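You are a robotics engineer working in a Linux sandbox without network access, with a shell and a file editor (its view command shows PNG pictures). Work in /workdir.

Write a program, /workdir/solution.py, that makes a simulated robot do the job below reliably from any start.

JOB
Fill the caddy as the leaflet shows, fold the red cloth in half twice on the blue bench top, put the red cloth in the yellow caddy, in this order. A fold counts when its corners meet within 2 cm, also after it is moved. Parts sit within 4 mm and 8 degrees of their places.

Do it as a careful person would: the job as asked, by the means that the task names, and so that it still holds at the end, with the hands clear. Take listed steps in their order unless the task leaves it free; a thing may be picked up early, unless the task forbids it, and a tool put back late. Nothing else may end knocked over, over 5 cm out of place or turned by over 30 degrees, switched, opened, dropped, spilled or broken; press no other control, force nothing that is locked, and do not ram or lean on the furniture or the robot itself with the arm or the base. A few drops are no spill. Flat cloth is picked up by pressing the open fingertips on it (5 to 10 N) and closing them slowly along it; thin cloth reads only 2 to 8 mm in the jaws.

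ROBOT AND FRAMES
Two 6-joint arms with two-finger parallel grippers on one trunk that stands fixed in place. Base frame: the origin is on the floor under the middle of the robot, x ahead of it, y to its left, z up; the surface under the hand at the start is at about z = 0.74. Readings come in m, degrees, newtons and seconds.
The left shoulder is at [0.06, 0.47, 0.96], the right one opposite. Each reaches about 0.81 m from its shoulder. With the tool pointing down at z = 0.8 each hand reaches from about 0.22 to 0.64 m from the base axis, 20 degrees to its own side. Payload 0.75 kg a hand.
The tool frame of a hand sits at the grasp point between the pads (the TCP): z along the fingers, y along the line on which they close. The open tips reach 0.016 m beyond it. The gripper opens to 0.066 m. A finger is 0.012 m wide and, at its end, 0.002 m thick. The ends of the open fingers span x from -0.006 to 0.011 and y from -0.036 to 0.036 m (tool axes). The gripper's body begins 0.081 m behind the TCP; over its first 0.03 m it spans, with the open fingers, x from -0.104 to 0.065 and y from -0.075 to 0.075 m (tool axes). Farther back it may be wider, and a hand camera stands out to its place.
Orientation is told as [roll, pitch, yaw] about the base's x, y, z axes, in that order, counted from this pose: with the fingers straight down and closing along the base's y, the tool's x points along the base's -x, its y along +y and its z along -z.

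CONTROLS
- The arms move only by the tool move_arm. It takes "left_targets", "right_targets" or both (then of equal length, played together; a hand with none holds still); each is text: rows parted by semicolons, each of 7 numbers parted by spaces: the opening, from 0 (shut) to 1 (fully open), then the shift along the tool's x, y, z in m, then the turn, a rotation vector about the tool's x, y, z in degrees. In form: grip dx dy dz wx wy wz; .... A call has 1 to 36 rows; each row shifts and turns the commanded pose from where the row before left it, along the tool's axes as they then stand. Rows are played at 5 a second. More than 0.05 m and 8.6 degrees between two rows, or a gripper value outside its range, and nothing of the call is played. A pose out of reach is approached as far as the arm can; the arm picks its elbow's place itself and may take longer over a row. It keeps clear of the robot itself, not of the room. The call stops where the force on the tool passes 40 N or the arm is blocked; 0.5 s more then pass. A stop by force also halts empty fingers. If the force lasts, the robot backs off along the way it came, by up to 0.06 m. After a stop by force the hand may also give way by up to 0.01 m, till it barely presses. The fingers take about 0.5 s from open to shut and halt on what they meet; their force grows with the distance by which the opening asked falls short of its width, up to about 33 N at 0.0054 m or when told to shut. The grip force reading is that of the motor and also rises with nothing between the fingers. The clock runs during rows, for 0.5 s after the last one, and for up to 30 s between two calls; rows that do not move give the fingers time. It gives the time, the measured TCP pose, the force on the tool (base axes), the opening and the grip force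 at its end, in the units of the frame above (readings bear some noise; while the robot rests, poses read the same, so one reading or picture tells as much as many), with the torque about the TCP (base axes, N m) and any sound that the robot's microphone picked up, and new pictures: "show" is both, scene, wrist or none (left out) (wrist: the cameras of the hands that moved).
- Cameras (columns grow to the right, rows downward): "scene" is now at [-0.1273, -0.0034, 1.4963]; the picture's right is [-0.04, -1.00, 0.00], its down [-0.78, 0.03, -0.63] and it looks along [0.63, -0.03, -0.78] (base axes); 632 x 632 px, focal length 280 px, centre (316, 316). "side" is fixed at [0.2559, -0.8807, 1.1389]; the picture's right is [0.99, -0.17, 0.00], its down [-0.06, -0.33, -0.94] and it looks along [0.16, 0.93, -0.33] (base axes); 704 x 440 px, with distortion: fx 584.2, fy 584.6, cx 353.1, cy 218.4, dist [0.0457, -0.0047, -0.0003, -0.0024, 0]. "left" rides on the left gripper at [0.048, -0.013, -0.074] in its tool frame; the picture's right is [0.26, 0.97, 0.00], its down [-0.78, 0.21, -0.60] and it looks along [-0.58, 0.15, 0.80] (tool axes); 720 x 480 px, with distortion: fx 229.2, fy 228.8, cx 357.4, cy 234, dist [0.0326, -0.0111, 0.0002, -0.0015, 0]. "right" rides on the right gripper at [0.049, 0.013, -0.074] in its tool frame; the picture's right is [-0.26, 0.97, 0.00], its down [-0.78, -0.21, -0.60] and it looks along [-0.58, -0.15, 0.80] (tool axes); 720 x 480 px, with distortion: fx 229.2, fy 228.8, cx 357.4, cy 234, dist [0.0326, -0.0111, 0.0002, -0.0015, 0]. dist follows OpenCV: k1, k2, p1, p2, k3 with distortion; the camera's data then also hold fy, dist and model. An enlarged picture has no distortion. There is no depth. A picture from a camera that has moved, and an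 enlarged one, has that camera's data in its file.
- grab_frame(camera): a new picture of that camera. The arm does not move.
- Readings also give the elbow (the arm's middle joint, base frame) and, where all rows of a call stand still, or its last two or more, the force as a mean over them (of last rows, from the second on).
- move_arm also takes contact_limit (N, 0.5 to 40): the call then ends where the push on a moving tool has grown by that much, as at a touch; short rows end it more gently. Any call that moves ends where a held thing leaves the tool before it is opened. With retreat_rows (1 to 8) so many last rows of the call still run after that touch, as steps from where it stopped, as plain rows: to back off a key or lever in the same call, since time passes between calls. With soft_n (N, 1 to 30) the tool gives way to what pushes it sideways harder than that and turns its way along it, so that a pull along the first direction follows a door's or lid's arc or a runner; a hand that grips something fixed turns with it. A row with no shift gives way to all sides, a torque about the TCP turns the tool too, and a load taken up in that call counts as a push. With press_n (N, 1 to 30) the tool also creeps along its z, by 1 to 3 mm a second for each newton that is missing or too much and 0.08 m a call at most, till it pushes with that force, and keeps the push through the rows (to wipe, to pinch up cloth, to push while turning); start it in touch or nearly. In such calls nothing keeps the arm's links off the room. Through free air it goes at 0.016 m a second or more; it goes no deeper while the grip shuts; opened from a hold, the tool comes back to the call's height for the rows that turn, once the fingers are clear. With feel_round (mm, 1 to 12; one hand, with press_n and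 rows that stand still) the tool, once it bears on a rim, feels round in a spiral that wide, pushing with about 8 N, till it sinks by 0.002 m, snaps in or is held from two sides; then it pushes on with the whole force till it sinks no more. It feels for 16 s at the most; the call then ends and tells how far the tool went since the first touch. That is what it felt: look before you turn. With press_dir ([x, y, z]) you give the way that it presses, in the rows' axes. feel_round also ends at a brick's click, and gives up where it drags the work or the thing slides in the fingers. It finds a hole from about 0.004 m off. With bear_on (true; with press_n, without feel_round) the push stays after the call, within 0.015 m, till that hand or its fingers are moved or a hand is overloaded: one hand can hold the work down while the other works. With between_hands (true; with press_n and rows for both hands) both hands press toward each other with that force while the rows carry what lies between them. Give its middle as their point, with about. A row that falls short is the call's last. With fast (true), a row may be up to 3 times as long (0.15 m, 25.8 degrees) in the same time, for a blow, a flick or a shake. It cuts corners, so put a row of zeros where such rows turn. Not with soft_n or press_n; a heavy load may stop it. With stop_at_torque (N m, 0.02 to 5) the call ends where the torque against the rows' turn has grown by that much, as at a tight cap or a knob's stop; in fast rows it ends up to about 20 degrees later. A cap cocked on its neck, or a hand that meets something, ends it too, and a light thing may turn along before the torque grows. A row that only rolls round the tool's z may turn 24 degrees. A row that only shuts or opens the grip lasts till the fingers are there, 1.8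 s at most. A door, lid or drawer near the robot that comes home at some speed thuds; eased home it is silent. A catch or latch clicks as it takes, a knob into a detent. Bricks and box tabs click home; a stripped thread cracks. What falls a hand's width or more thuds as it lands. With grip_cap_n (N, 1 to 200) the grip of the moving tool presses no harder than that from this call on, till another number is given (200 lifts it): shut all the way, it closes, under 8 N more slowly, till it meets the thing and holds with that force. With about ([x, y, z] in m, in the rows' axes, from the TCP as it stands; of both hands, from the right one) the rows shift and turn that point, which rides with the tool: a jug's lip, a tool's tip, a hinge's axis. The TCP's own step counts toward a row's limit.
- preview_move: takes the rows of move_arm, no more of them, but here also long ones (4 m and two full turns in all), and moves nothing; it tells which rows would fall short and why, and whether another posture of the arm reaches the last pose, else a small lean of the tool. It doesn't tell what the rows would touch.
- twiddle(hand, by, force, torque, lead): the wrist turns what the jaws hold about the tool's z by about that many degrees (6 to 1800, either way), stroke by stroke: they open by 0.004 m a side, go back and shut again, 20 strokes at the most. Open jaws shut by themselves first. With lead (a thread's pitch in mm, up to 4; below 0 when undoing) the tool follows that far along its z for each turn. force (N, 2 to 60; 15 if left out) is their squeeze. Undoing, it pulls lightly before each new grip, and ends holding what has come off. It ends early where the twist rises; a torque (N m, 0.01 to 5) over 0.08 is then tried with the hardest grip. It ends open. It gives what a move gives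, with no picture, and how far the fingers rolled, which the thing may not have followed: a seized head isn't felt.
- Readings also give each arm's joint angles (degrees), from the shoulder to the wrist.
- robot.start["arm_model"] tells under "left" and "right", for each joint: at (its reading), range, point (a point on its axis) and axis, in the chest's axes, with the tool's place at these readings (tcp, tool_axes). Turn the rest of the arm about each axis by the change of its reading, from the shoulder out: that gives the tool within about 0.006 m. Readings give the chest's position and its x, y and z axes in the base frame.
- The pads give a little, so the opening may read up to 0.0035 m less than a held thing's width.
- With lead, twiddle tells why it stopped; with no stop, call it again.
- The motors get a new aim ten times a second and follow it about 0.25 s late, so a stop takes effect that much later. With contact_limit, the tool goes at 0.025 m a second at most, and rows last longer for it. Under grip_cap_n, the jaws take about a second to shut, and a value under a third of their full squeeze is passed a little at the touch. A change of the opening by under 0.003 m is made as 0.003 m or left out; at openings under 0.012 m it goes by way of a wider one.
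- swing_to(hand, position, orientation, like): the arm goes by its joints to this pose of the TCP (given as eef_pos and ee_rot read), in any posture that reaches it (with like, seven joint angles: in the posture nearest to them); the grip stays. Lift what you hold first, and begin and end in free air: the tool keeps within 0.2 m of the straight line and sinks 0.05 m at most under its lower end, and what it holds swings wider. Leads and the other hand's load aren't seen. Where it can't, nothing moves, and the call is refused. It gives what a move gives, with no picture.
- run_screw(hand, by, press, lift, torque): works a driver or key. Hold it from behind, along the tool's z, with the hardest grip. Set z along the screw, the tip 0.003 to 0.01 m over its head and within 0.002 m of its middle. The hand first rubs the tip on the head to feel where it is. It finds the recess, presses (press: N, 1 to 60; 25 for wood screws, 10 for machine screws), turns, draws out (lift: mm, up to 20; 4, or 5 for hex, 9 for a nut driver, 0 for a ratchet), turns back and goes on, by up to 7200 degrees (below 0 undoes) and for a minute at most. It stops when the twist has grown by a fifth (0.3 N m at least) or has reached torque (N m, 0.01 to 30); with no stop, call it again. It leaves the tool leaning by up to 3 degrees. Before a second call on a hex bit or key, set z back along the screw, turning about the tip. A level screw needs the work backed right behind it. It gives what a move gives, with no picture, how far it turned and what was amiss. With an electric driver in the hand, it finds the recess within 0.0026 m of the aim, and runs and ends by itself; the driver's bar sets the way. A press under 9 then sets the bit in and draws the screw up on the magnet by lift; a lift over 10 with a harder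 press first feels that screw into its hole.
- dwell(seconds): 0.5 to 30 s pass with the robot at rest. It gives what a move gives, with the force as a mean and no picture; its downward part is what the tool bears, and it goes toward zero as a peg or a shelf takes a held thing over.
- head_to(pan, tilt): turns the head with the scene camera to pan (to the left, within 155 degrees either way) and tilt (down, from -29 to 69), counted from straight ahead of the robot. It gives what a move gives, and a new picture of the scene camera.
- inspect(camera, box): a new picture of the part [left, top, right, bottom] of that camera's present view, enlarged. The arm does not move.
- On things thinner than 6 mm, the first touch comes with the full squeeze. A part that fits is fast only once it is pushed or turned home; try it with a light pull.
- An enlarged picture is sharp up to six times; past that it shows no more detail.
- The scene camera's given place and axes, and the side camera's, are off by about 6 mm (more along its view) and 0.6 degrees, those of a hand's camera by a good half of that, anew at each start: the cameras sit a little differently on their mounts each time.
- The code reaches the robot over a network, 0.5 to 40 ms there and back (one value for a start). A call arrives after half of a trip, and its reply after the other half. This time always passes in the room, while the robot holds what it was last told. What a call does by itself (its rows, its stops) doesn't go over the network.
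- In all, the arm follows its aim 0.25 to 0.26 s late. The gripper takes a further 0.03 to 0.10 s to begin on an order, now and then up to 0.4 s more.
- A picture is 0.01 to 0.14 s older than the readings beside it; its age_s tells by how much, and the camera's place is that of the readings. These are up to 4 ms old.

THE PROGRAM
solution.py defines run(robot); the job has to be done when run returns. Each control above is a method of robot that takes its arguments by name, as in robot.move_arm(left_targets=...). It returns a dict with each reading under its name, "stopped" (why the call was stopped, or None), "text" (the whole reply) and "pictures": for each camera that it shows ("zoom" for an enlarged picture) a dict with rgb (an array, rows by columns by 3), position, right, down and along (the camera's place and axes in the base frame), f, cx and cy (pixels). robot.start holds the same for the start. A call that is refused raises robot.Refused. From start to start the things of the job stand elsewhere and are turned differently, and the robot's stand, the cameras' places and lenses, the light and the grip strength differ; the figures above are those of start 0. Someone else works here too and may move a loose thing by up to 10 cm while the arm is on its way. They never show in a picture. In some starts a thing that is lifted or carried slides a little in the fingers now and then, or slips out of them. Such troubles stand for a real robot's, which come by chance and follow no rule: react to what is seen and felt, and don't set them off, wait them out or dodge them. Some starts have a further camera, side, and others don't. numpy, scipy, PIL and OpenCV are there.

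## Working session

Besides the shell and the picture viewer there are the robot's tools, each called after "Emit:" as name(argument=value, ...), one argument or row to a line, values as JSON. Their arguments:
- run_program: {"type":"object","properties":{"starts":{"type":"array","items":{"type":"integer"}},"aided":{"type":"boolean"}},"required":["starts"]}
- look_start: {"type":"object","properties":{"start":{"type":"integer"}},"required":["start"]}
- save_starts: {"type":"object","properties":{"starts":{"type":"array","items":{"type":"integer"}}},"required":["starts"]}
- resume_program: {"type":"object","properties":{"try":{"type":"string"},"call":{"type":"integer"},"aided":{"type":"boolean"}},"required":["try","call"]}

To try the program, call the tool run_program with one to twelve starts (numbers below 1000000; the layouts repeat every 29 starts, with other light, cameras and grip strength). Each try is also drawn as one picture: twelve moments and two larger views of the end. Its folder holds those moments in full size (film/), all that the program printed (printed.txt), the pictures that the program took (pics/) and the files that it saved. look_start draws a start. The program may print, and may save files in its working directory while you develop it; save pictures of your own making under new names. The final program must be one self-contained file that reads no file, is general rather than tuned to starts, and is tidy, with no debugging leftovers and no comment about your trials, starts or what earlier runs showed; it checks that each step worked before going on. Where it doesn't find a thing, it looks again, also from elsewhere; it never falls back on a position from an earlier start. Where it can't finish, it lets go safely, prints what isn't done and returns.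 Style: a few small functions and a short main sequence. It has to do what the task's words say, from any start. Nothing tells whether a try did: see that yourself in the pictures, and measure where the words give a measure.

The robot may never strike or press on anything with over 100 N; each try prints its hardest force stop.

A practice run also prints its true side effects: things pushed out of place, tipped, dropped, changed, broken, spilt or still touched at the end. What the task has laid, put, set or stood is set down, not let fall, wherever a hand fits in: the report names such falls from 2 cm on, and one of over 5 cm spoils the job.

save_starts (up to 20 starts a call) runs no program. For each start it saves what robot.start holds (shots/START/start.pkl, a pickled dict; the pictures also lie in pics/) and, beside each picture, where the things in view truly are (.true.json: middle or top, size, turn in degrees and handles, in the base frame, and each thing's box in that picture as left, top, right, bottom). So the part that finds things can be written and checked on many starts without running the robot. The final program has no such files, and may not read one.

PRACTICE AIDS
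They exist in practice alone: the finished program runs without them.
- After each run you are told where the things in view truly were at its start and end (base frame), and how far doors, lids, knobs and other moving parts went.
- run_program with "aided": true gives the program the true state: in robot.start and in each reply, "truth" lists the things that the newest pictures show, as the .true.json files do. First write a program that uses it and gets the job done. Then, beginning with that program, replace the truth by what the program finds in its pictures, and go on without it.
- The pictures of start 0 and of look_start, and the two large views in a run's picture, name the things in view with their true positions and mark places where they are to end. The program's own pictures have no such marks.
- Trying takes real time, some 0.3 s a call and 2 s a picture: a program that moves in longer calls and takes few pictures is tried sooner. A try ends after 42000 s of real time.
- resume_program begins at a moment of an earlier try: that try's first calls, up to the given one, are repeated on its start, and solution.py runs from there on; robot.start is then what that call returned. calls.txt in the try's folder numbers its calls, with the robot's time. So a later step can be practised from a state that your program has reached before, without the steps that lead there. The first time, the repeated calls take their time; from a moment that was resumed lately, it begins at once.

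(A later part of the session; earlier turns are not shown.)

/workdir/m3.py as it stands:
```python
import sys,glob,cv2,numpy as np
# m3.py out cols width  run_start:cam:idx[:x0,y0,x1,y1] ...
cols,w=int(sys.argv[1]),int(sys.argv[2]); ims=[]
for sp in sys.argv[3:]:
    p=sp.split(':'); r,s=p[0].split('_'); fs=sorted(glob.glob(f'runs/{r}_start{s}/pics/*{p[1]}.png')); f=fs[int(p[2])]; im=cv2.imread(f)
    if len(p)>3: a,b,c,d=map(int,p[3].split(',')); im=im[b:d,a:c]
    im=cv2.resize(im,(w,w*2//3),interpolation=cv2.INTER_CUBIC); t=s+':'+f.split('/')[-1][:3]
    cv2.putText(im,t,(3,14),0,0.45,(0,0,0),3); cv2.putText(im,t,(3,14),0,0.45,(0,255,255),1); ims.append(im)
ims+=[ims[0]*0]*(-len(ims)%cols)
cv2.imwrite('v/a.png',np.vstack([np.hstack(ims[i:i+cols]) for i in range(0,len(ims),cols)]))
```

View /workdir/m1.png

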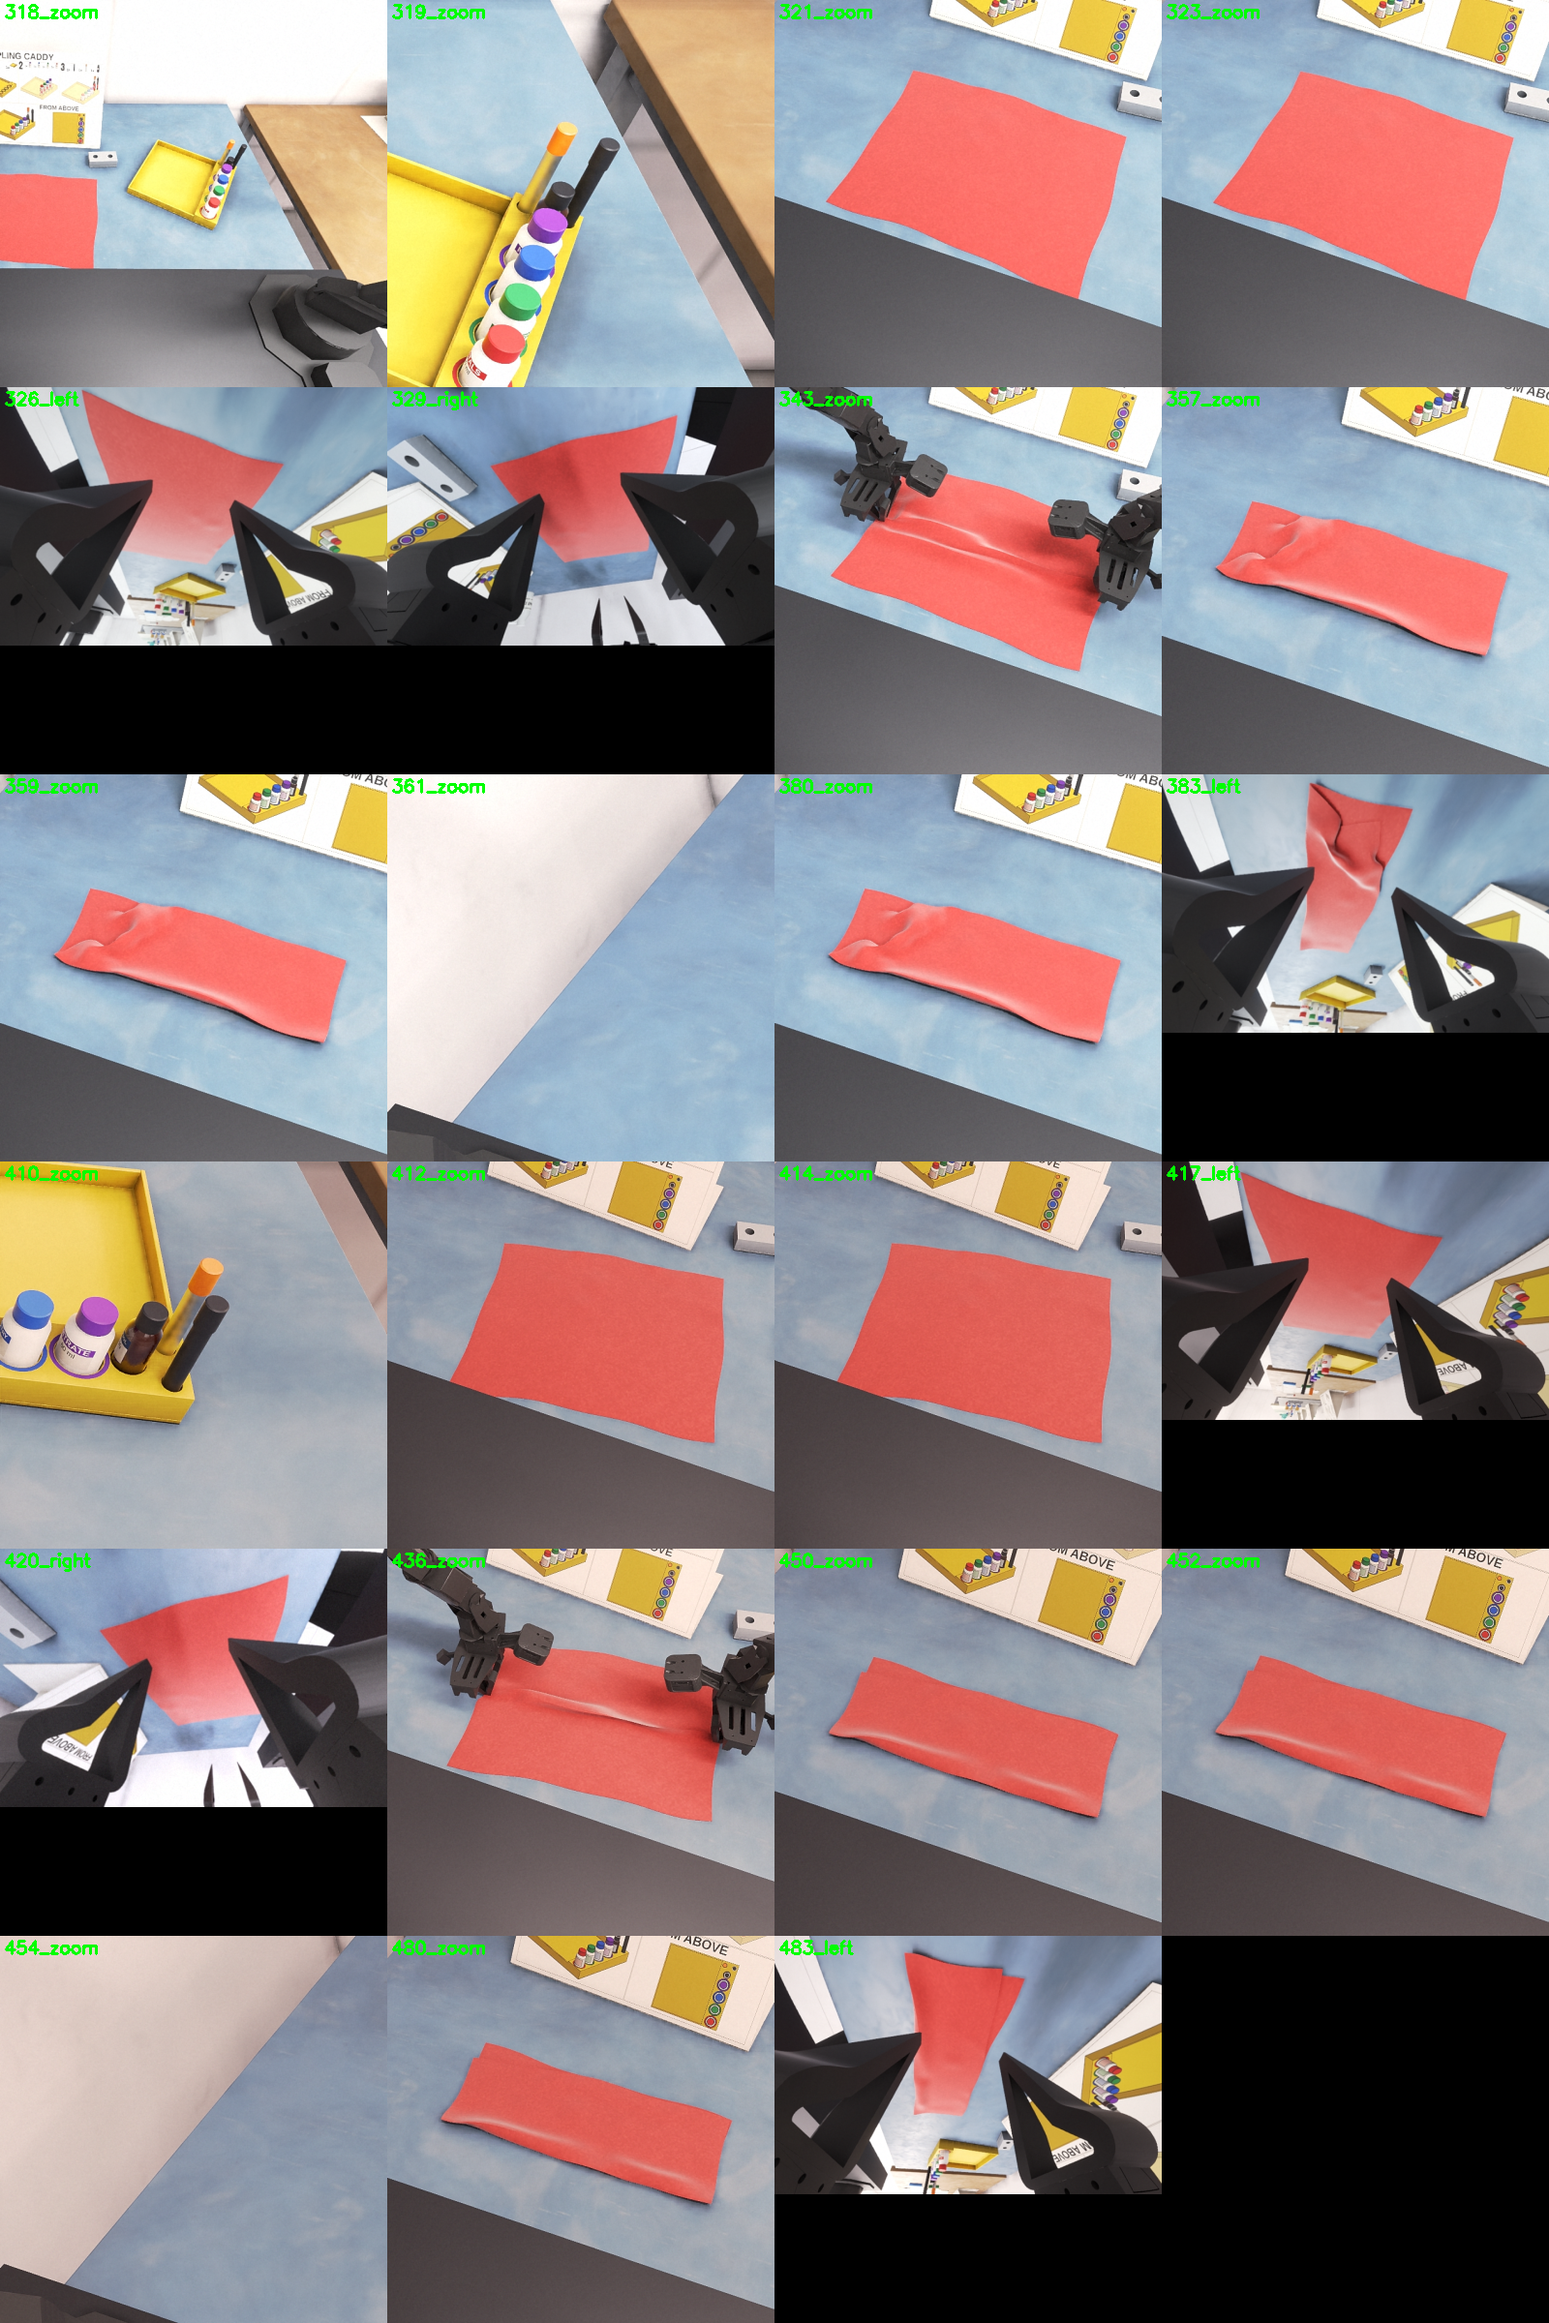

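View /workdir/m3.png

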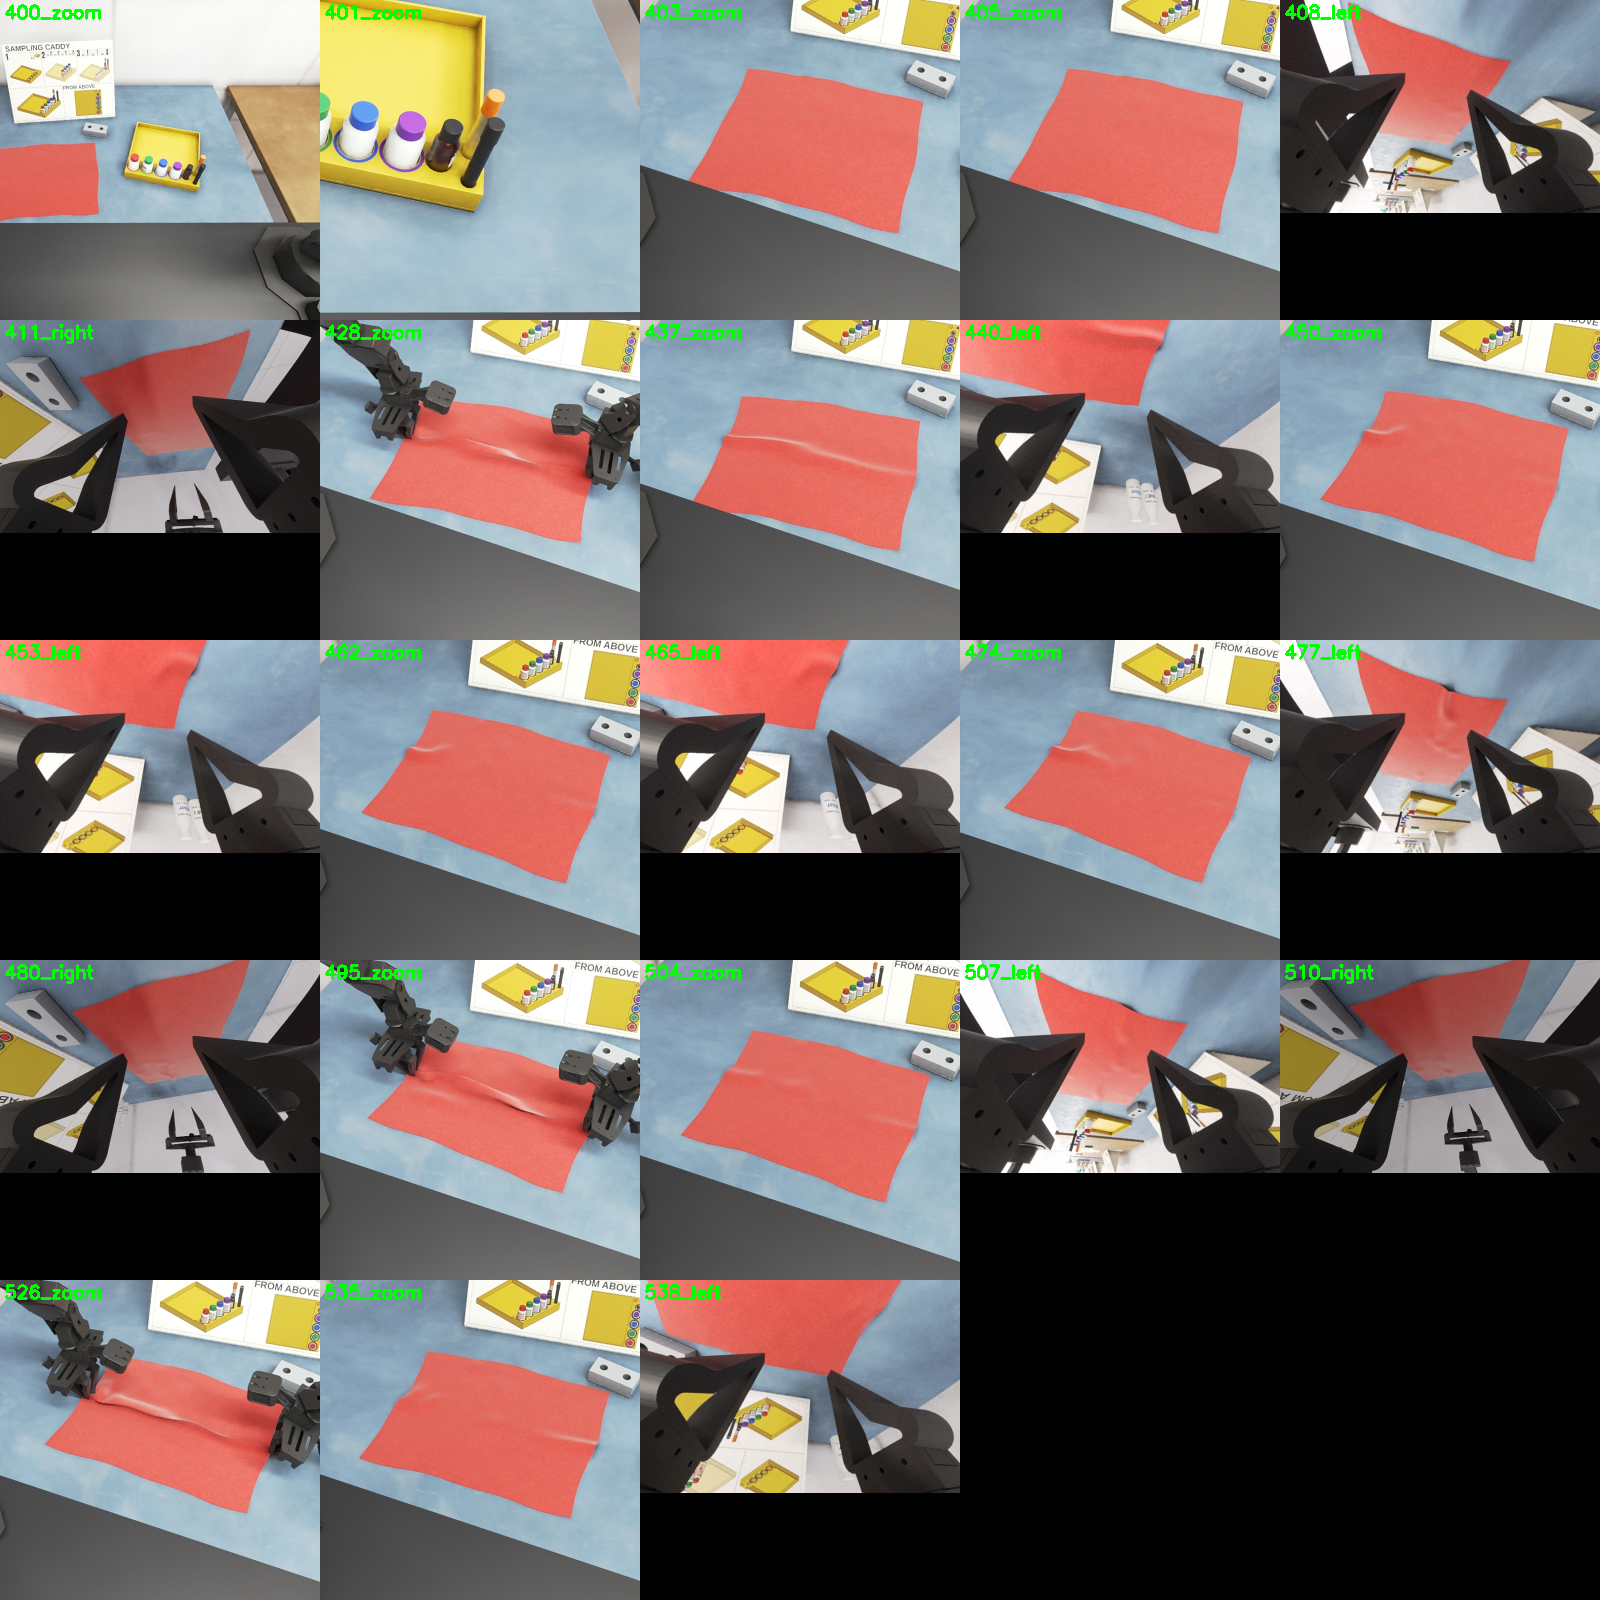

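```bash
cd /workdir && cat t50.py | head -30; grep -n "def ab\b" -A32 src/x_dev*.py | cut -c1-260; grep -n "def lnote" -A14 src/x_dev*.py | cut -c1-260; grep -n "def cloth_truth" -A22 src/x_dev*.py | cut -c1-260; cat src/m3.py | cut -c1-220
```

```text
import sys,pickle,types
src=''.join(open(f'/workdir/src/{n}.py').read() for n in 'a_base b_view b_item c_arm d_fill e_haul f_fold'.split())
exec(src)
np.set_printoptions(precision=3,suppress=True,linewidth=170)
def unpack(d):
    v=View.__new__(View); v.rgb=cv2.imdecode(d['rgb'],1).astype(np.float32); v.pose=v.told=d['pose']; v.focal=d['focal']; v.centre=d['centre']; v.dist=d['dist']; return v
def loads(f):
    f=open(f,'rb')
    while True:
        try: yield pickle.load(f)
        except EOFError: return
if __name__=='__main__':
  for s in sys.argv[1:]:
    for d in loads(f'runs/{s}/pinch.pkl'):
        c=Cloth(unpack(d['before'])); print(s,c.corners[:,:2].tolist())
        for near,far,side in ((0,3,1),(1,2,-1)):
            outward,farward=c.leftward*side,unit(c.corners[far]-c.corners[near])
            p=c.corners[[near,far]].mean(0)-outward*.036
            print(side,(c.rim(p,farward)-p)@farward,(c.rim(p,-farward)-p)@farward)
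        cv2.imwrite('v/a.png',c.view.rgb[...,::-1])
src/x_dev2.py:36:def ab(cell,poses):
src/x_dev2.py-37-    if not TRUTH: return
src/x_dev2.py-38-    cell.view=cell.scene(box_round(cell.cloth.outline,.04)); c=own(cell); out=[]
src/x_dev2.py-39-    for arm,n,f in ((cell.left,0,3),(cell.right,1,2)):
src/x_dev2.py-40-        u=unit(c[f]-c[n]); t=arm.tip(); out.append(np.array([(t-c[n])@u,(c[f]-t)@u]))
src/x_dev2.py-41-    return np.array(out)
src/x_dev2.py-42-def pack(v): return dict(rgb=cv2.imencode('.png',v.rgb.astype(np.uint8))[1],pose=v.pose,focal=v.focal,centre=v.centre,dist=v.dist)
src/x_dev2.py-43-def pinch_note(cell,poses,A):
src/x_dev2.py-44-    if not TRUTH: return
src/x_dev2.py-45-    C=ab(cell,poses)
src/x_dev2.py-46-    print('Q',*[f"| t{np.degrees(np.arccos(-poses[a][2,2])):.0f} {mm(A[i,0]-A[i,1])} {mm(A[i]-C[i])} ={mm(C[i,0]-C[i,1])} g{a.reading('finger_gap')*1e4:.0f}" for i,a in enumerate(poses)])
src/x_dev2.py-47-    pickle.dump(dict(before=pack(cell.cloth.view),after=pack(cell.view),tips=[a.tip() for a in poses],own=own(cell),A=A,C=C,gaps=[a.reading('finger_gap') for a in poses]),open('pinch.pkl','ab'))
src/x_dev2.py-48-def lnote(cell,tag):
src/x_dev2.py-49-    if not TRUTH: return
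src/x_dev2.py-50-    cell.scene([[.28,-.03,.74],[.6,-.03,.74],[.55,.25,.92],[.28,.25,.74]]); c=own(cell); l,r=cell.left.tip(),cell.right.tip()
src/x_dev2.py-51-    print('L',tag,'left',mm(c[0]-l),mm(c[3]-l),'right',mm(c[1]-r),mm(c[2]-r),'pairs',spread(c[[0,3]]),spread(c[[1,2]]),'bend',[round(float(a.bend(a.hand())),2) for a in cell.arms])
src/x_dev2.py:48:def lnote(cell,tag):
src/x_dev2.py-49-    if not TRUTH: return
src/x_dev2.py-50-    cell.scene([[.28,-.03,.74],[.6,-.03,.74],[.55,.25,.92],[.28,.25,.74]]); c=own(cell); l,r=cell.left.tip(),cell.right.tip()
src/x_dev2.py-51-    print('L',tag,'left',mm(c[0]-l),mm(c[3]-l),'right',mm(c[1]-r),mm(c[2]-r),'pairs',spread(c[[0,3]]),spread(c[[1,2]]),'bend',[round(float(a.bend(a.hand())),2) for a in cell.arms])
src/x_dev2.py:5:def cloth_truth(cell,tag,seen=None,pic=False,F=None):
src/x_dev2.py-6-    if not TRUTH: return
src/x_dev2.py-7-    if pic:
src/x_dev2.py-8-        m=apply(cell.G,TRUTH['red cloth']['centre']); t=cell.left.tip(); m=(m+t)/2 if t[2]<1.06 else m; m[2]=.8; cell.scene(m+np.array([[-.15,.25,-.06],[.15,-.25,0],[.15,.2,.14],[-.15,-.25,-.06]]))
src/x_dev2.py-9-    c=own(cell); t=TRUTH['red cloth']
src/x_dev2.py-10-    print('C',tag,cell.reply['time_s'],mm(c[0]-[0,0,BENCH]),'rel',mm(c[1:]-c[0]),'S',spread(c),'pairs',spread(c[[0,3]]),spread(c[[1,2]]),t['top_z'],t['lies_open'],
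src/x_dev2.py-11-      '' if F is None else ('inF',mm(apply(inv(F),c)[:,:2].mean(0)),mm(apply(inv(F),apply(cell.G,t['corners']))[:,:2])))
src/x_dev2.py-12-    if seen is not None: print('  seen',mm((seen.corners-apply(cell.G,t['corners'])[[np.argmin(norm(apply(cell.G,t['corners'])-k,axis=1)) for k in seen.corners]])[:,:2]),'box-own',mm((seen.corner(0)-c[0])[:2]),mm((seen.corner(1)-c[1])[:2]),'si
src/x_dev2.py-13-def intool(arm):
src/x_dev2.py-14-    if TRUTH: print('  tool',mm(apply(inv(arm.hand()@TIP),own(arm.cell))),arm.reading('finger_gap'),arm.reading('gripper_force'))
src/x_dev2.py-15-def caddy_truth(cell,pose):
src/x_dev2.py-16-    if not TRUTH: return
src/x_dev2.py-17-    t=TRUTH['yellow caddyT']; T=cell.G@frame(turn(UP*rad(t['yaw'])),(*t['top'][:2],BENCH))@frame(origin=(.028,0,0))
src/x_dev2.py-18-    print('caddy',T[:2,3],t['yaw'],'off plan',(gap(pose,T)*U).round()[[0,1,5]],'seen',(gap(T,cell.caddy)*U).round()[[0,1,5]],[np.r_[e[0],e[2]].round().astype(int).tolist() for p in PARTS for e in [err(cell,p,seat(T,p))] if e])
src/x_dev2.py-19-def begin(robot,arms=(0,1)):
src/x_dev2.py-20-    cell=Cell(robot); _note(robot.start); k=layout(); survey(cell); cell.G=to_scene(cell)
src/x_dev2.py-21-    for i in arms: calibrate(cell.arms[i]); cell.arms[i].park()
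src/x_dev2.py-22-    return cell,k
src/x_dev2.py-23-def save(cell,name='state'):
src/x_dev2.py-24-    if not TRUTH: return
src/x_dev2.py-25-    cell.clear(); cell.left.swing(tool_pose((0.27,0.62,1.085),rad(35))); print('SAVE',name,cell.reply['time_s']); pickle.dump(dict(start=getattr(cell,'first',cell.robot.start),more=getattr(cell,'more',{}),errors=[(a.errors,a.doubt,a.aim,a.lean
src/x_dev2.py-26-def start_no(robot):
src/x_dev2.py-27-    import glob
@guarded
def run(robot):
    global pinched_evenly
    cell,k=begin(robot); real=pinched_evenly; n=[0]
    def fake(*a):
        n[0]+=1; return real(*a) and n[0]>2
    pinched_evenly=fake
    flat=see_cloth(cell); first_fold(cell,flat.depth); see_cloth(cell)
```

```bash
cd /workdir && cat src/c_arm.py | grep -v "#DEV"; cat src/g_main.py
```

```text
# ---------------------------------------------------------------- the arms

JOINTS = [0, 1, 3, 4, 5, 6]
STRETCH = 0.588                     # the wrist's greatest working distance from the shoulder
STIFFNESS = np.array([43, 150, 130, 10, 37, 10])   # of the joints, N m per radian
WRIST = 0.2                         # from the wrist to the TCP


class Arm:
    """One arm. It learns how the true hand differs from the readings and makes up for friction."""

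    def __init__(self, cell, side):
        self.cell, self.side = cell, side
        model, chest = cell.reply["arm_model"][side], np.array(cell.reply["chest position"])
        self.pivots = np.array(model["point"])[JOINTS] + chest
        self.axes = unit(np.array(model["axis"])[JOINTS])
        self.zero = rad(model["at"])[JOINTS]
        self.limits = rad(model["range"])[JOINTS]
        self.rest = frame(Rotation.from_matrix(np.transpose(model["tool_axes"])).as_matrix(), model["tcp"] + chest)
        self.shoulder = self.pivots[1]
        self.aim = self.read()
        self.mount = inv(self.aim) @ cell.lenses[side].told
        # Errors: six joint offsets, the camera's mount, and the arm's place in the scene camera's frame.
        self.errors = np.zeros(16)
        self.doubt = np.diag(np.square([0.01, 0.012, 0.02, 0.04, 0.03, 0.04, *MOUNT_SPREAD, 0.011, 0.011, 0.002, 0.01]))
        self.leaning = np.zeros(6)  # the way each joint moved last
        self.stopped = False
        self.grip = 1.0
        self.held = None            # the pose of a held part in the tool's frame

    def reading(self, name):
        return self.cell.reply[f"{self.side}_{name}"]

    def read(self):
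        axes = Rotation.from_euler("xyz", self.reading("ee_rot"), degrees=True).as_matrix()
        return frame(axes @ DOWN, self.reading("eef_pos"))

    def chain(self, angles):
        """The tool's pose at these joint angles, and its Jacobian."""
        pose, pivots, axes = np.eye(4), [], []
        for pivot, axis, spin in zip(self.pivots, self.axes, turn(self.axes * (angles - self.zero)[:, None])):
            pivots.append(apply(pose, pivot))
            axes.append(pose[:3, :3] @ axis)
            pose = pose @ frame(spin, pivot - spin @ pivot)
        pose = pose @ self.rest
        return pose, np.c_[np.cross(axes, pose[:3, 3] - pivots), axes].T

    def solve(self, goal, angles):
        """Joint angles near the given ones that reach the goal, or come within a centimetre of it."""
        for damping in np.repeat([1e-6, 1e-3], 30):
            pose, jacobian = self.chain(angles)
            miss = gap(pose, goal)
            if norm(miss) < 2e-5:
                return angles
            step = np.linalg.solve(jacobian.T @ jacobian + damping * np.eye(6), jacobian.T @ miss)
            angles = angles + step * min(1, 0.3 / norm(step))
        if norm(miss) > 0.01:
            raise Trouble(f"the {self.side} hand can't reach {goal[:3, 3].round(2)}")
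        return angles

    def angles(self):
        return self.solve(self.read(), rad(self.reading("joint angles"))[JOINTS])

    def stand(self, errors):
        return frame(turn(UP * errors[15]), errors[12:15] + self.shoulder) @ frame(origin=-self.shoulder)

    def hand(self, angles=None, errors=None):
        """The true pose of the tool."""
        errors = self.errors if errors is None else errors
        return self.stand(errors) @ self.chain((self.angles() if angles is None else angles) + errors[:6])[0]

    def tip(self):
        return (self.hand() @ TIP)[:3, 3]

    def eye(self, angles=None, errors=None):
        """The true pose of the hand's camera."""
        return self.hand(angles, errors) @ self.mount @ nudge((self.errors if errors is None else errors)[6:12])

    def motors(self, goal, near):
        """The joint readings at which the tool truly is at the goal."""
        return self.solve(inv(self.stand(self.errors)) @ goal, near + self.errors[:6]) - self.errors[:6]

    def learn(self, mismatch, noise):
        """Update the errors so that a measurement's mismatch shrinks (a Kalman step)."""
        miss, slope = slopes(mismatch, self.errors)
        gain = self.doubt @ slope.T @ inv(slope @ self.doubt @ slope.T + noise)
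        self.errors = self.errors - gain @ miss
        self.doubt = self.doubt - gain @ slope @ self.doubt + np.diag([1e-6] * 6 + [0] * 10)

    def learn_eye(self, eye, information):
        angles = self.angles()
        self.learn(lambda errors: twist(inv(eye) @ self.eye(angles, errors)),
                   inv(information + np.eye(6)) + np.diag(np.repeat([0.0008, 0.0025], 3) ** 2))

    def lag(self, angles, leaning):
        """How far the joints rest from their aims, by weight and by friction."""
        lever = norm(self.chain(angles)[0][:2, 3] - self.shoulder[:2]) - 0.05 * abs(np.sin(angles[[1, 2, 4]].sum()))
        sag = np.array([0, 2.8 * lever, 0.35, 0, 0, 0])
        return rad(sag - leaning * np.array([0.13, 0.15 + 1.8 * lever, 0.55, 0.2, 0.3, 0.25]))

    def bearing(self, point):
        return heading(point - self.shoulder)

    def stretch(self, pose):
        return norm(pose[:3, 3] - WRIST * pose[:3, 2] - self.shoulder)

    def reaches(self, pose):
        return self.stretch(pose) <= STRETCH

    def bend(self, pose):
        """The sine of the angle by which the tool points below the forearm; near 0 the wrist would spin."""
        wrist = pose[:3, 3] - WRIST * pose[:3, 2] - self.shoulder
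        slope = np.arcsin(wrist[2] / norm(wrist)) - np.arccos(min(norm(wrist) / 0.6, 1))
        return unit(wrist[:2]) @ pose[:2, 2] * np.sin(slope) - pose[2, 2] * np.cos(slope)

    def least_tilt(self, point):
        """The least lean from straight down with which the tool reaches a point (inf: it can't)."""
        return next((tilt for tilt in rad(np.arange(0, 71, 2))
                     if self.reaches(tool_pose(point, self.bearing(point), tilt))), np.inf)

    def raised(self, pose, height):
        """A pose lifted by some height, and drawn toward the shoulder as far as the arm needs."""
        pose = shifted(pose, UP * height)
        while not self.reaches(pose):
            pose = shifted(pose, -0.005 * along(self.bearing(pose[:3, 3])))
        return pose

    def eased(self, pose):
        """A pose leaned about its fingertips as far as the arm needs to reach it."""
        axis = unit(np.cross(pose[:3, 2], pose[:3, 3] - self.shoulder))
        for angle in rad(np.arange(70)):
            if self.reaches(leaned(pose, axis * angle)):
                return leaned(pose, axis * angle)
        raise Trouble(f"the {self.side} hand can't reach {pose[:3, 3].round(2)}")

    def aims(self, path):
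        """The poses to command so that the tool truly follows a path."""
        angles = self.angles()
        bias = 0 if self.stopped else angles - self.solve(self.aim, angles) - self.lag(angles, self.leaning)
        aims = []
        for pose in path:
            ahead = self.motors(pose, angles)
            self.leaning = np.where(np.abs(ahead - angles) > rad(0.04), np.sign(ahead - angles), self.leaning)
            angles = ahead
            aims.append(self.chain(angles - self.lag(angles, self.leaning) - bias)[0])
        return aims

    def move(self, *goals, **options):
        return self.cell.move({self: goals}, **options)

    def settle(self, goal, within=0.002, tries=4):
        for _ in range(tries):
            if norm(gap(self.hand(), goal) * np.repeat([1, 0.1], 3)) < within:
                break
            self.move(goal)

    def jaws(self, *openings, **options):
        """Work the fingers, one row for each opening, while the tool stays."""
        return self.cell.play({self: [(self.aim, opening) for opening in openings]}, **options)

    def loaded(self, aim, force):
        """The aim with which the soft joints push by a further force."""
        angles = self.solve(aim, self.angles())
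        return self.chain(angles + force @ self.chain(angles)[1][:3] / STIFFNESS)[0]

    def press(self, pose, newtons, way=-UP):
        """Bear on the bench with the fingertips of a pose, learning where it is. Gives the aim without the push."""
        for _ in range(5):
            self.settle(shifted(pose, -way * 0.012), 0.003)
            self.move(pose, step=0.004)
            light = self.aim
            self.cell.play({self: [(self.loaded(light, way * newtons * share), self.grip) for share in (0.4, 0.7, 1, 1)]})
            angles, miss = self.angles(), (self.hand() - pose) @ TIP
            self.learn(lambda errors: way @ ((self.hand(angles, errors) - pose) @ TIP)[:3, 3:], [[0.001 ** 2]])
            if abs(way @ miss[:3, 3]) < 0.0025:
                return light
            self.cell.play({self: [(light, self.grip)]})
        raise Trouble(f"the {self.side} hand doesn't find the bench")

    def creep(self, point, shift):
        """Shift a point of the tool by a few millimetres, without reversing the shoulder or elbow.
        Gives the shift that is due."""
        angles = self.angles()
        pose, jacobian = self.chain(angles + self.errors[:6])
        lever = jacobian[:3] + np.cross(jacobian[3:].T, pose[:3, :3] @ point).T
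        step = np.linalg.solve(jacobian, [0, 0, shift[2], 0, 0, 0])
        onward = np.where(np.isin(range(6), (1, 2)) & (step * self.leaning < 0), 0, step)
        if 0.4 * shift[2] ** 2 < lever[2] @ onward * shift[2] < 2 * shift[2] ** 2:
            step = onward
        sideways = lever[:2, [0, 4]]
        step[[0, 4]] += np.linalg.solve(sideways.T @ sideways + 0.005 * np.eye(2), sideways.T @ (shift - lever @ step)[:2])
        before, self.leaning = self.leaning, np.where(np.abs(step) > rad(0.03), np.sign(step), self.leaning)
        slack = 0.8 * (self.lag(angles, before) - self.lag(angles, self.leaning))
        self.cell.play({self: [(self.chain(self.solve(self.aim, angles) + step + slack)[0], self.grip)]})
        return lever @ step

    def posture(self, goal):
        """The joint readings for a pose, with the elbow up and all joints within their ranges."""
        side = 1 if self.side == "left" else -1
        bearing = self.bearing(goal[:3, 3])
        spin = (bearing - heading(goal[:3, 1]) + 1.5 * np.pi) % (2 * np.pi) - np.pi
        angles = self.motors(goal, np.array([-side * bearing, 0.4, 1.3, 0, 1.2, -side * spin]))
        if np.any(np.abs(angles - self.limits.mean(1)) > np.diff(self.limits)[:, 0] / 2 - rad(4)):
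            raise Trouble(f"the {self.side} arm has no posture for {goal[:3, 3].round(2)}")
        return angles

    def manages(self, pose):
        """Whether the arm holds a pose with ease, its wrist well bent."""
        try:
            return 0.2 < self.stretch(pose) <= STRETCH and self.posture(pose)[4] > rad(18)
        except Trouble:
            return False

    def swing(self, goal):
        """Go through free air to a pose, by the joints; this also tells the arm's aim anew."""
        angles = self.posture(goal)
        self.leaning = np.sign(angles - self.angles())
        aim = self.chain(angles - self.lag(angles, self.leaning))[0]
        euler = Rotation.from_matrix(aim[:3, :3] @ DOWN).as_euler("xyz", degrees=True)
        try:
            self.cell.call("swing_to", hand=self.side, position=aim[:3, 3].tolist(), orientation=euler.tolist(),
                           like=np.insert(np.degrees(angles), 2, 0).tolist())
            self.aim, self.stopped = aim, False
        except self.cell.robot.Refused:
            self.carry(goal)

    def carry(self, goal):
        """Go gently to a pose by the joints, never below the lower end."""
        start, end = self.angles(), self.posture(goal)
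        count = int(np.abs(end - start).max() / rad(5)) + 2
        path = [self.hand(angles) for angles in np.linspace(start, end, count)]
        low = min(path[0][2, 3], goal[2, 3])
        self.move(*(shifted(pose, UP * max(0, low - pose[2, 3])) for pose in path[1:]))

    def park(self):
        side = 1 if self.side == "left" else -1
        aside = tool_pose((0.27, 0.62 * side, 1.08), rad(35 * side))
        if norm(gap(self.hand(), aside)[:3]) > 0.05:
            self.swing(aside)

    def look(self, points=None):
        """A picture of the hand's camera, enlarged on the points if any are given."""
        view = self.cell.picture(self.side, self.eye(), points)
        view.pose = self.eye()
        return view

    def sight_fingers(self):
        """Learn how the camera sits, from the open fingers in its picture. Tells whether they were seen clearly."""
        x, information, met = fit_fingers(self.look(), self.mount)
        if met.mean() > 0.7:
            self.learn(lambda errors: errors[6:12] - x, inv(information + np.eye(6)) + np.diag(np.square(MOUNT_SPREAD / 6)))
        return met.mean() > 0.7

    def sight(self, fit, least, within, points=None):
        """Measure the camera's pose on the caddy; learn from it if enough edges are met and the pose is near enough."""
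        view = self.look(points)
        eye, information, met = fit(view, self.cell.caddy)
        if met.sum() >= least and norm(gap(view.pose, eye)[:3]) < within:
            self.learn_eye(eye, information)


def short_rows(rows):
    """Each arm's list of (pose, opening), with long steps cut into those that a call allows."""
    short, aims = {arm: [] for arm in rows}, [arm.aim for arm in rows]
    for row in zip(*rows.values()):
        steps = [gap(aim, pose) for aim, (pose, _) in zip(aims, row)]
        parts = 1 + int(max(max(norm(step[:3]) / 0.049, norm(step[3:]) / rad(8.4)) for step in steps))
        for arm, aim, (pose, opening) in zip(rows, aims, row):
            short[arm] += [(blend(aim, pose, (i + 1) / parts), opening) for i in range(parts)]
        aims = [pose for pose, _ in row]
    return short


def row_text(aim, rows):
    steps = [twist(inv(a) @ b) * np.repeat([1, 180 / np.pi], 3) for a, b in itertools.pairwise([aim, *(pose for pose, _ in rows)])]
    return ";".join(" ".join(f"{value:.5f}" for value in [opening, *step]) for step, (_, opening) in zip(steps, rows))


class Cell:
    """The robot and what it knows of the bench."""

    def __init__(self, robot):
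        self.robot, self.reply = robot, robot.start
        self.lenses = {name: View(picture) for name, picture in robot.start["pictures"].items()}
        self.left, self.right = self.arms = [Arm(self, side) for side in ("left", "right")]
        self.scene_error = np.eye(4)
        self.caddy = None           # its pose

    def call(self, control, **arguments):
        reply = getattr(self.robot, control)(**arguments)
        if "left_eef_pos" in reply:
            self.reply = reply
        return reply

    def picture(self, camera, pose, points):
        if points is None:
            return View(self.call("grab_frame", camera=camera)["pictures"][camera])
        self.lenses[camera].pose = pose
        return View(self.call("inspect", camera=camera, box=self.lenses[camera].box(points))["pictures"]["zoom"])

    def scene(self, points=None):
        """A picture of the scene camera, enlarged on the points if any are given."""
        view = self.picture("scene", self.scene_error @ self.lenses["scene"].told, points)
        view.pose = self.scene_error @ view.told
        return view

    def clear(self):
        """Take the empty hands out of the scene camera's view."""
        for arm in self.arms:
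            if arm.grip > 0:
                arm.park()

    def turn_head(self, pan):
        """Turn the scene camera, which keeps the error of its mount. Gives its picture."""
        before, view = self.lenses["scene"].told, View(self.call("head_to", pan=pan, tilt=50)["pictures"]["scene"])
        self.scene_error = view.told @ inv(before) @ self.scene_error @ before @ inv(view.told)
        self.lenses["scene"], view.pose = view, self.scene_error @ view.told
        return view

    def play(self, rows, **options):
        """Command each arm's list of (pose, opening). Cloth that gathers in the fingers can end a call
        as if it had left them; then the rest is played anew."""
        for _ in range(20):
            rows = short_rows(rows)
            count = min(36, *map(len, rows.values()))
            reply = self.call("move_arm", **options,
                              **{f"{arm.side}_targets": row_text(arm.aim, rows[arm][:count]) for arm in rows})
            stop = reply["stopped"]
            if any(float(miss) > 0.005 for miss in re.findall(r"short by ([\d.]+) m", reply["text"])):
                stop = "a hand has fallen short of its aim"
            for arm in rows:
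                aim, arm.grip = rows[arm][count - 1]
                arm.aim, arm.stopped = arm.read() if stop else aim, bool(stop)
            if stop and ("left the tool" not in stop or any(arm.held is not None for arm in rows)):
                raise Trouble(stop)
            done = min(int(re.search(r"\d+", stop)[0]), count) - 1 if stop else count
            rows = {arm: todo[done:] for arm, todo in rows.items()}
            if not all(rows.values()):
                return
        raise Trouble("the cloth keeps slipping")

    def move(self, goals, step=0.035, **options):
        """Take arms together along straight lines through their lists of true poses."""
        paths, starts = {arm: [] for arm in goals}, [arm.hand() for arm in goals]
        for ends in zip(*goals.values()):
            steps = [gap(a, b) for a, b in zip(starts, ends)]
            parts = 1 + int(max(max(norm(s[:3]) / step, norm(s[3:]) / rad(7)) for s in steps))
            for arm, a, b in zip(goals, starts, ends):
                paths[arm] += [blend(a, b, (i + 1) / parts) for i in range(parts)]
            starts = ends
        return self.play({arm: [(aim, arm.grip) for aim in arm.aims(path)] for arm, path in paths.items()}, **options)


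def caddy_corners(caddy, margin=0.0):
    return apply(caddy, list(itertools.product((-0.13 - margin, 0.13 + margin), (-0.124 - margin, 0.124 + margin), (0, RIM))))


def survey(cell):
    """Find the caddy. The first time, the scene camera is levelled on it."""
    cell.clear()
    for pan in (0, -20, 20):
        with contextlib.suppress(Trouble):
            view = cell.scene(caddy_corners(spot_caddy(cell.turn_head(pan)), 0.05))
            seen = find_caddy(view)
            if cell.caddy is None:
                cell.caddy = on_bench(seen[:3, 3], heading(seen[:, 0]))
                cell.scene_error = cell.caddy @ inv(seen) @ cell.scene_error
            else:
                cell.caddy = on_bench(view.on_plane(view.pixel(seen[:3, 3]), BENCH), heading(seen[:, 0]))
            return
    raise Trouble("the caddy isn't seen")


def calibrate(arm):
    """Look at the fingers, and at the caddy from several postures, to learn the arm's errors."""
    middle, mount_known = arm.cell.caddy[:3, 3], False
    bearing, distance = arm.bearing(middle), min(norm((middle - arm.shoulder)[:2]), 0.68)
    arm.jaws(1)
    for height, back, swerve, spin, margin in ((0.28, 0.1, 0, 0, 0.08), (0.2, 0.06, 0.12, -50, 0.05),
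                                               (0.2, 0.06, -0.12, 50, 0.04), (0.24, 0.2, 0, 0, 0.04)):
        point = on_bench(arm.shoulder + along(bearing + swerve) * (distance - back))[:3, 3] + UP * height
        tilt = max(min(np.arctan2(norm((middle - point)[:2]), height) - rad(25), rad(36)), arm.least_tilt(point))
        arm.swing(arm.eased(tool_pose(point, heading(middle - point), tilt) @ frame(turn(UP * rad(spin)))))
        mount_known = mount_known or arm.sight_fingers()
        arm.sight(search_caddy, 140, 0.06, caddy_corners(arm.cell.caddy, margin))
# ---------------------------------------------------------------- the job

def withdraw(cell):
    """Let go safely: what a hand holds is lowered first."""
    for arm in cell.arms:
        with contextlib.suppress(Trouble, cell.robot.Refused):
            drop = (arm.tip() if arm.held is None else (arm.hand() @ arm.held)[:3, 3])[2] - BENCH - 0.01
            if arm.grip == 0 and arm.reading("finger_gap") > 0.001 and drop > 0.01:
                arm.move(arm.eased(shifted(arm.hand(), -UP * drop)), contact_limit=15)
        with contextlib.suppress(Trouble, cell.robot.Refused):
            arm.held = None
            arm.jaws(max(arm.grip, 0.7))
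            if arm.tip()[2] < BENCH + 0.15:
                rise(arm)


def persist(cell, step, *arguments, till=None):
    """Take a step with the cloth, and anew after a mishap; `till` looks whether it has worked."""
    for _ in range(3):
        try:
            outcome = step(cell, *arguments)
            if till is None:
                return outcome
        except Trouble as trouble:
            print(f"{trouble}; trying again")
            withdraw(cell)
        if till and till():
            return
    raise Trouble(f"the step '{step.__name__.replace('_', ' ')}' doesn't work")


def halved(cell, size, side):
    """Whether the cloth, which had that depth and width, is now half as long on one side."""
    cloth = see_cloth(cell)
    seen = np.array([cloth.depth, cloth.width])
    if np.abs(seen - size / (1 + np.eye(2)[side])).max() < 0.035:
        return True
    if np.abs(seen - size).max() < 0.045:
        return False
    raise Trouble("the cloth is out of shape")


def in_bay(cell):
    """Whether the cloth lies in the caddy's bay."""
    cloth = see_cloth(cell)
    cloth_truth(cell,'bay',F=cell.caddy@frame(origin=BAY)) #DEV
    return norm((apply(inv(cell.caddy), cloth.middle) - BAY)[:2]) < 0.07


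def fold(cell):
    flat = see_cloth(cell)
    size = np.array([flat.depth, flat.width])
    persist(cell, first_fold, flat.depth, till=lambda: halved(cell, size, 0))
    cell.more=dict(size=size); save(cell,'fold1') #DEV
    persist(cell, second_fold, persist(cell, Brink, END_GRIP), till=lambda: halved(cell, size / (2, 1), 1))


def put_away(cell):
    """Slide the caddy within the left hand's reach, lay the cloth in it, and slide it back."""
    overview(cell)
    home = cell.caddy
    haul(cell, BERTHS, 0.018)
    try:
        cell.left.doubt[range(12, 15), range(12, 15)] += 0.008 ** 2
        calibrate(cell.left)
        errors = cell.left.errors
        persist(cell, turn_cloth)
        cell.more=dict(home=home,errors=errors); save(cell,'turned') #DEV
        persist(cell, lay_in, persist(cell, Brink, CORNER_GRIP), errors, till=lambda: in_bay(cell))
        save(cell,'laid') #DEV
    finally:
        withdraw(cell)
        haul(cell, [home], 0.026)


def check(cell):
    """Look it all over; a part that has left its hole is put back."""
    missing = [part.name for part in PARTS if not (seated(cell, part) or stow(cell, part))] + ["cloth"] * (not in_bay(cell))
    if missing:
        raise Trouble(f"not seen in the caddy: {', '.join(missing)}")


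def run(robot):
    cell = Cell(robot)
    todo = {"fill the caddy": fill, "fold the cloth": fold, "put the cloth in the caddy": put_away, "check it all": check}
    try:
        _note(robot.start) #DEV
        survey(cell)
        if TRUTH: cell.G=to_scene(cell) #DEV
        for arm in cell.arms:
            calibrate(arm)
            arm.park()
        for name, step in list(todo.items()):
            step(cell)
            del todo[name]
            save(cell,step.__name__) #DEV
        print("The job is done.")
    except Exception as trouble:
        import traceback; print(traceback.format_exc()[-900:]) #DEV
        withdraw(cell)
        print(f"Stopped, because {trouble}. Not done: {', '.join(todo)}.")
```

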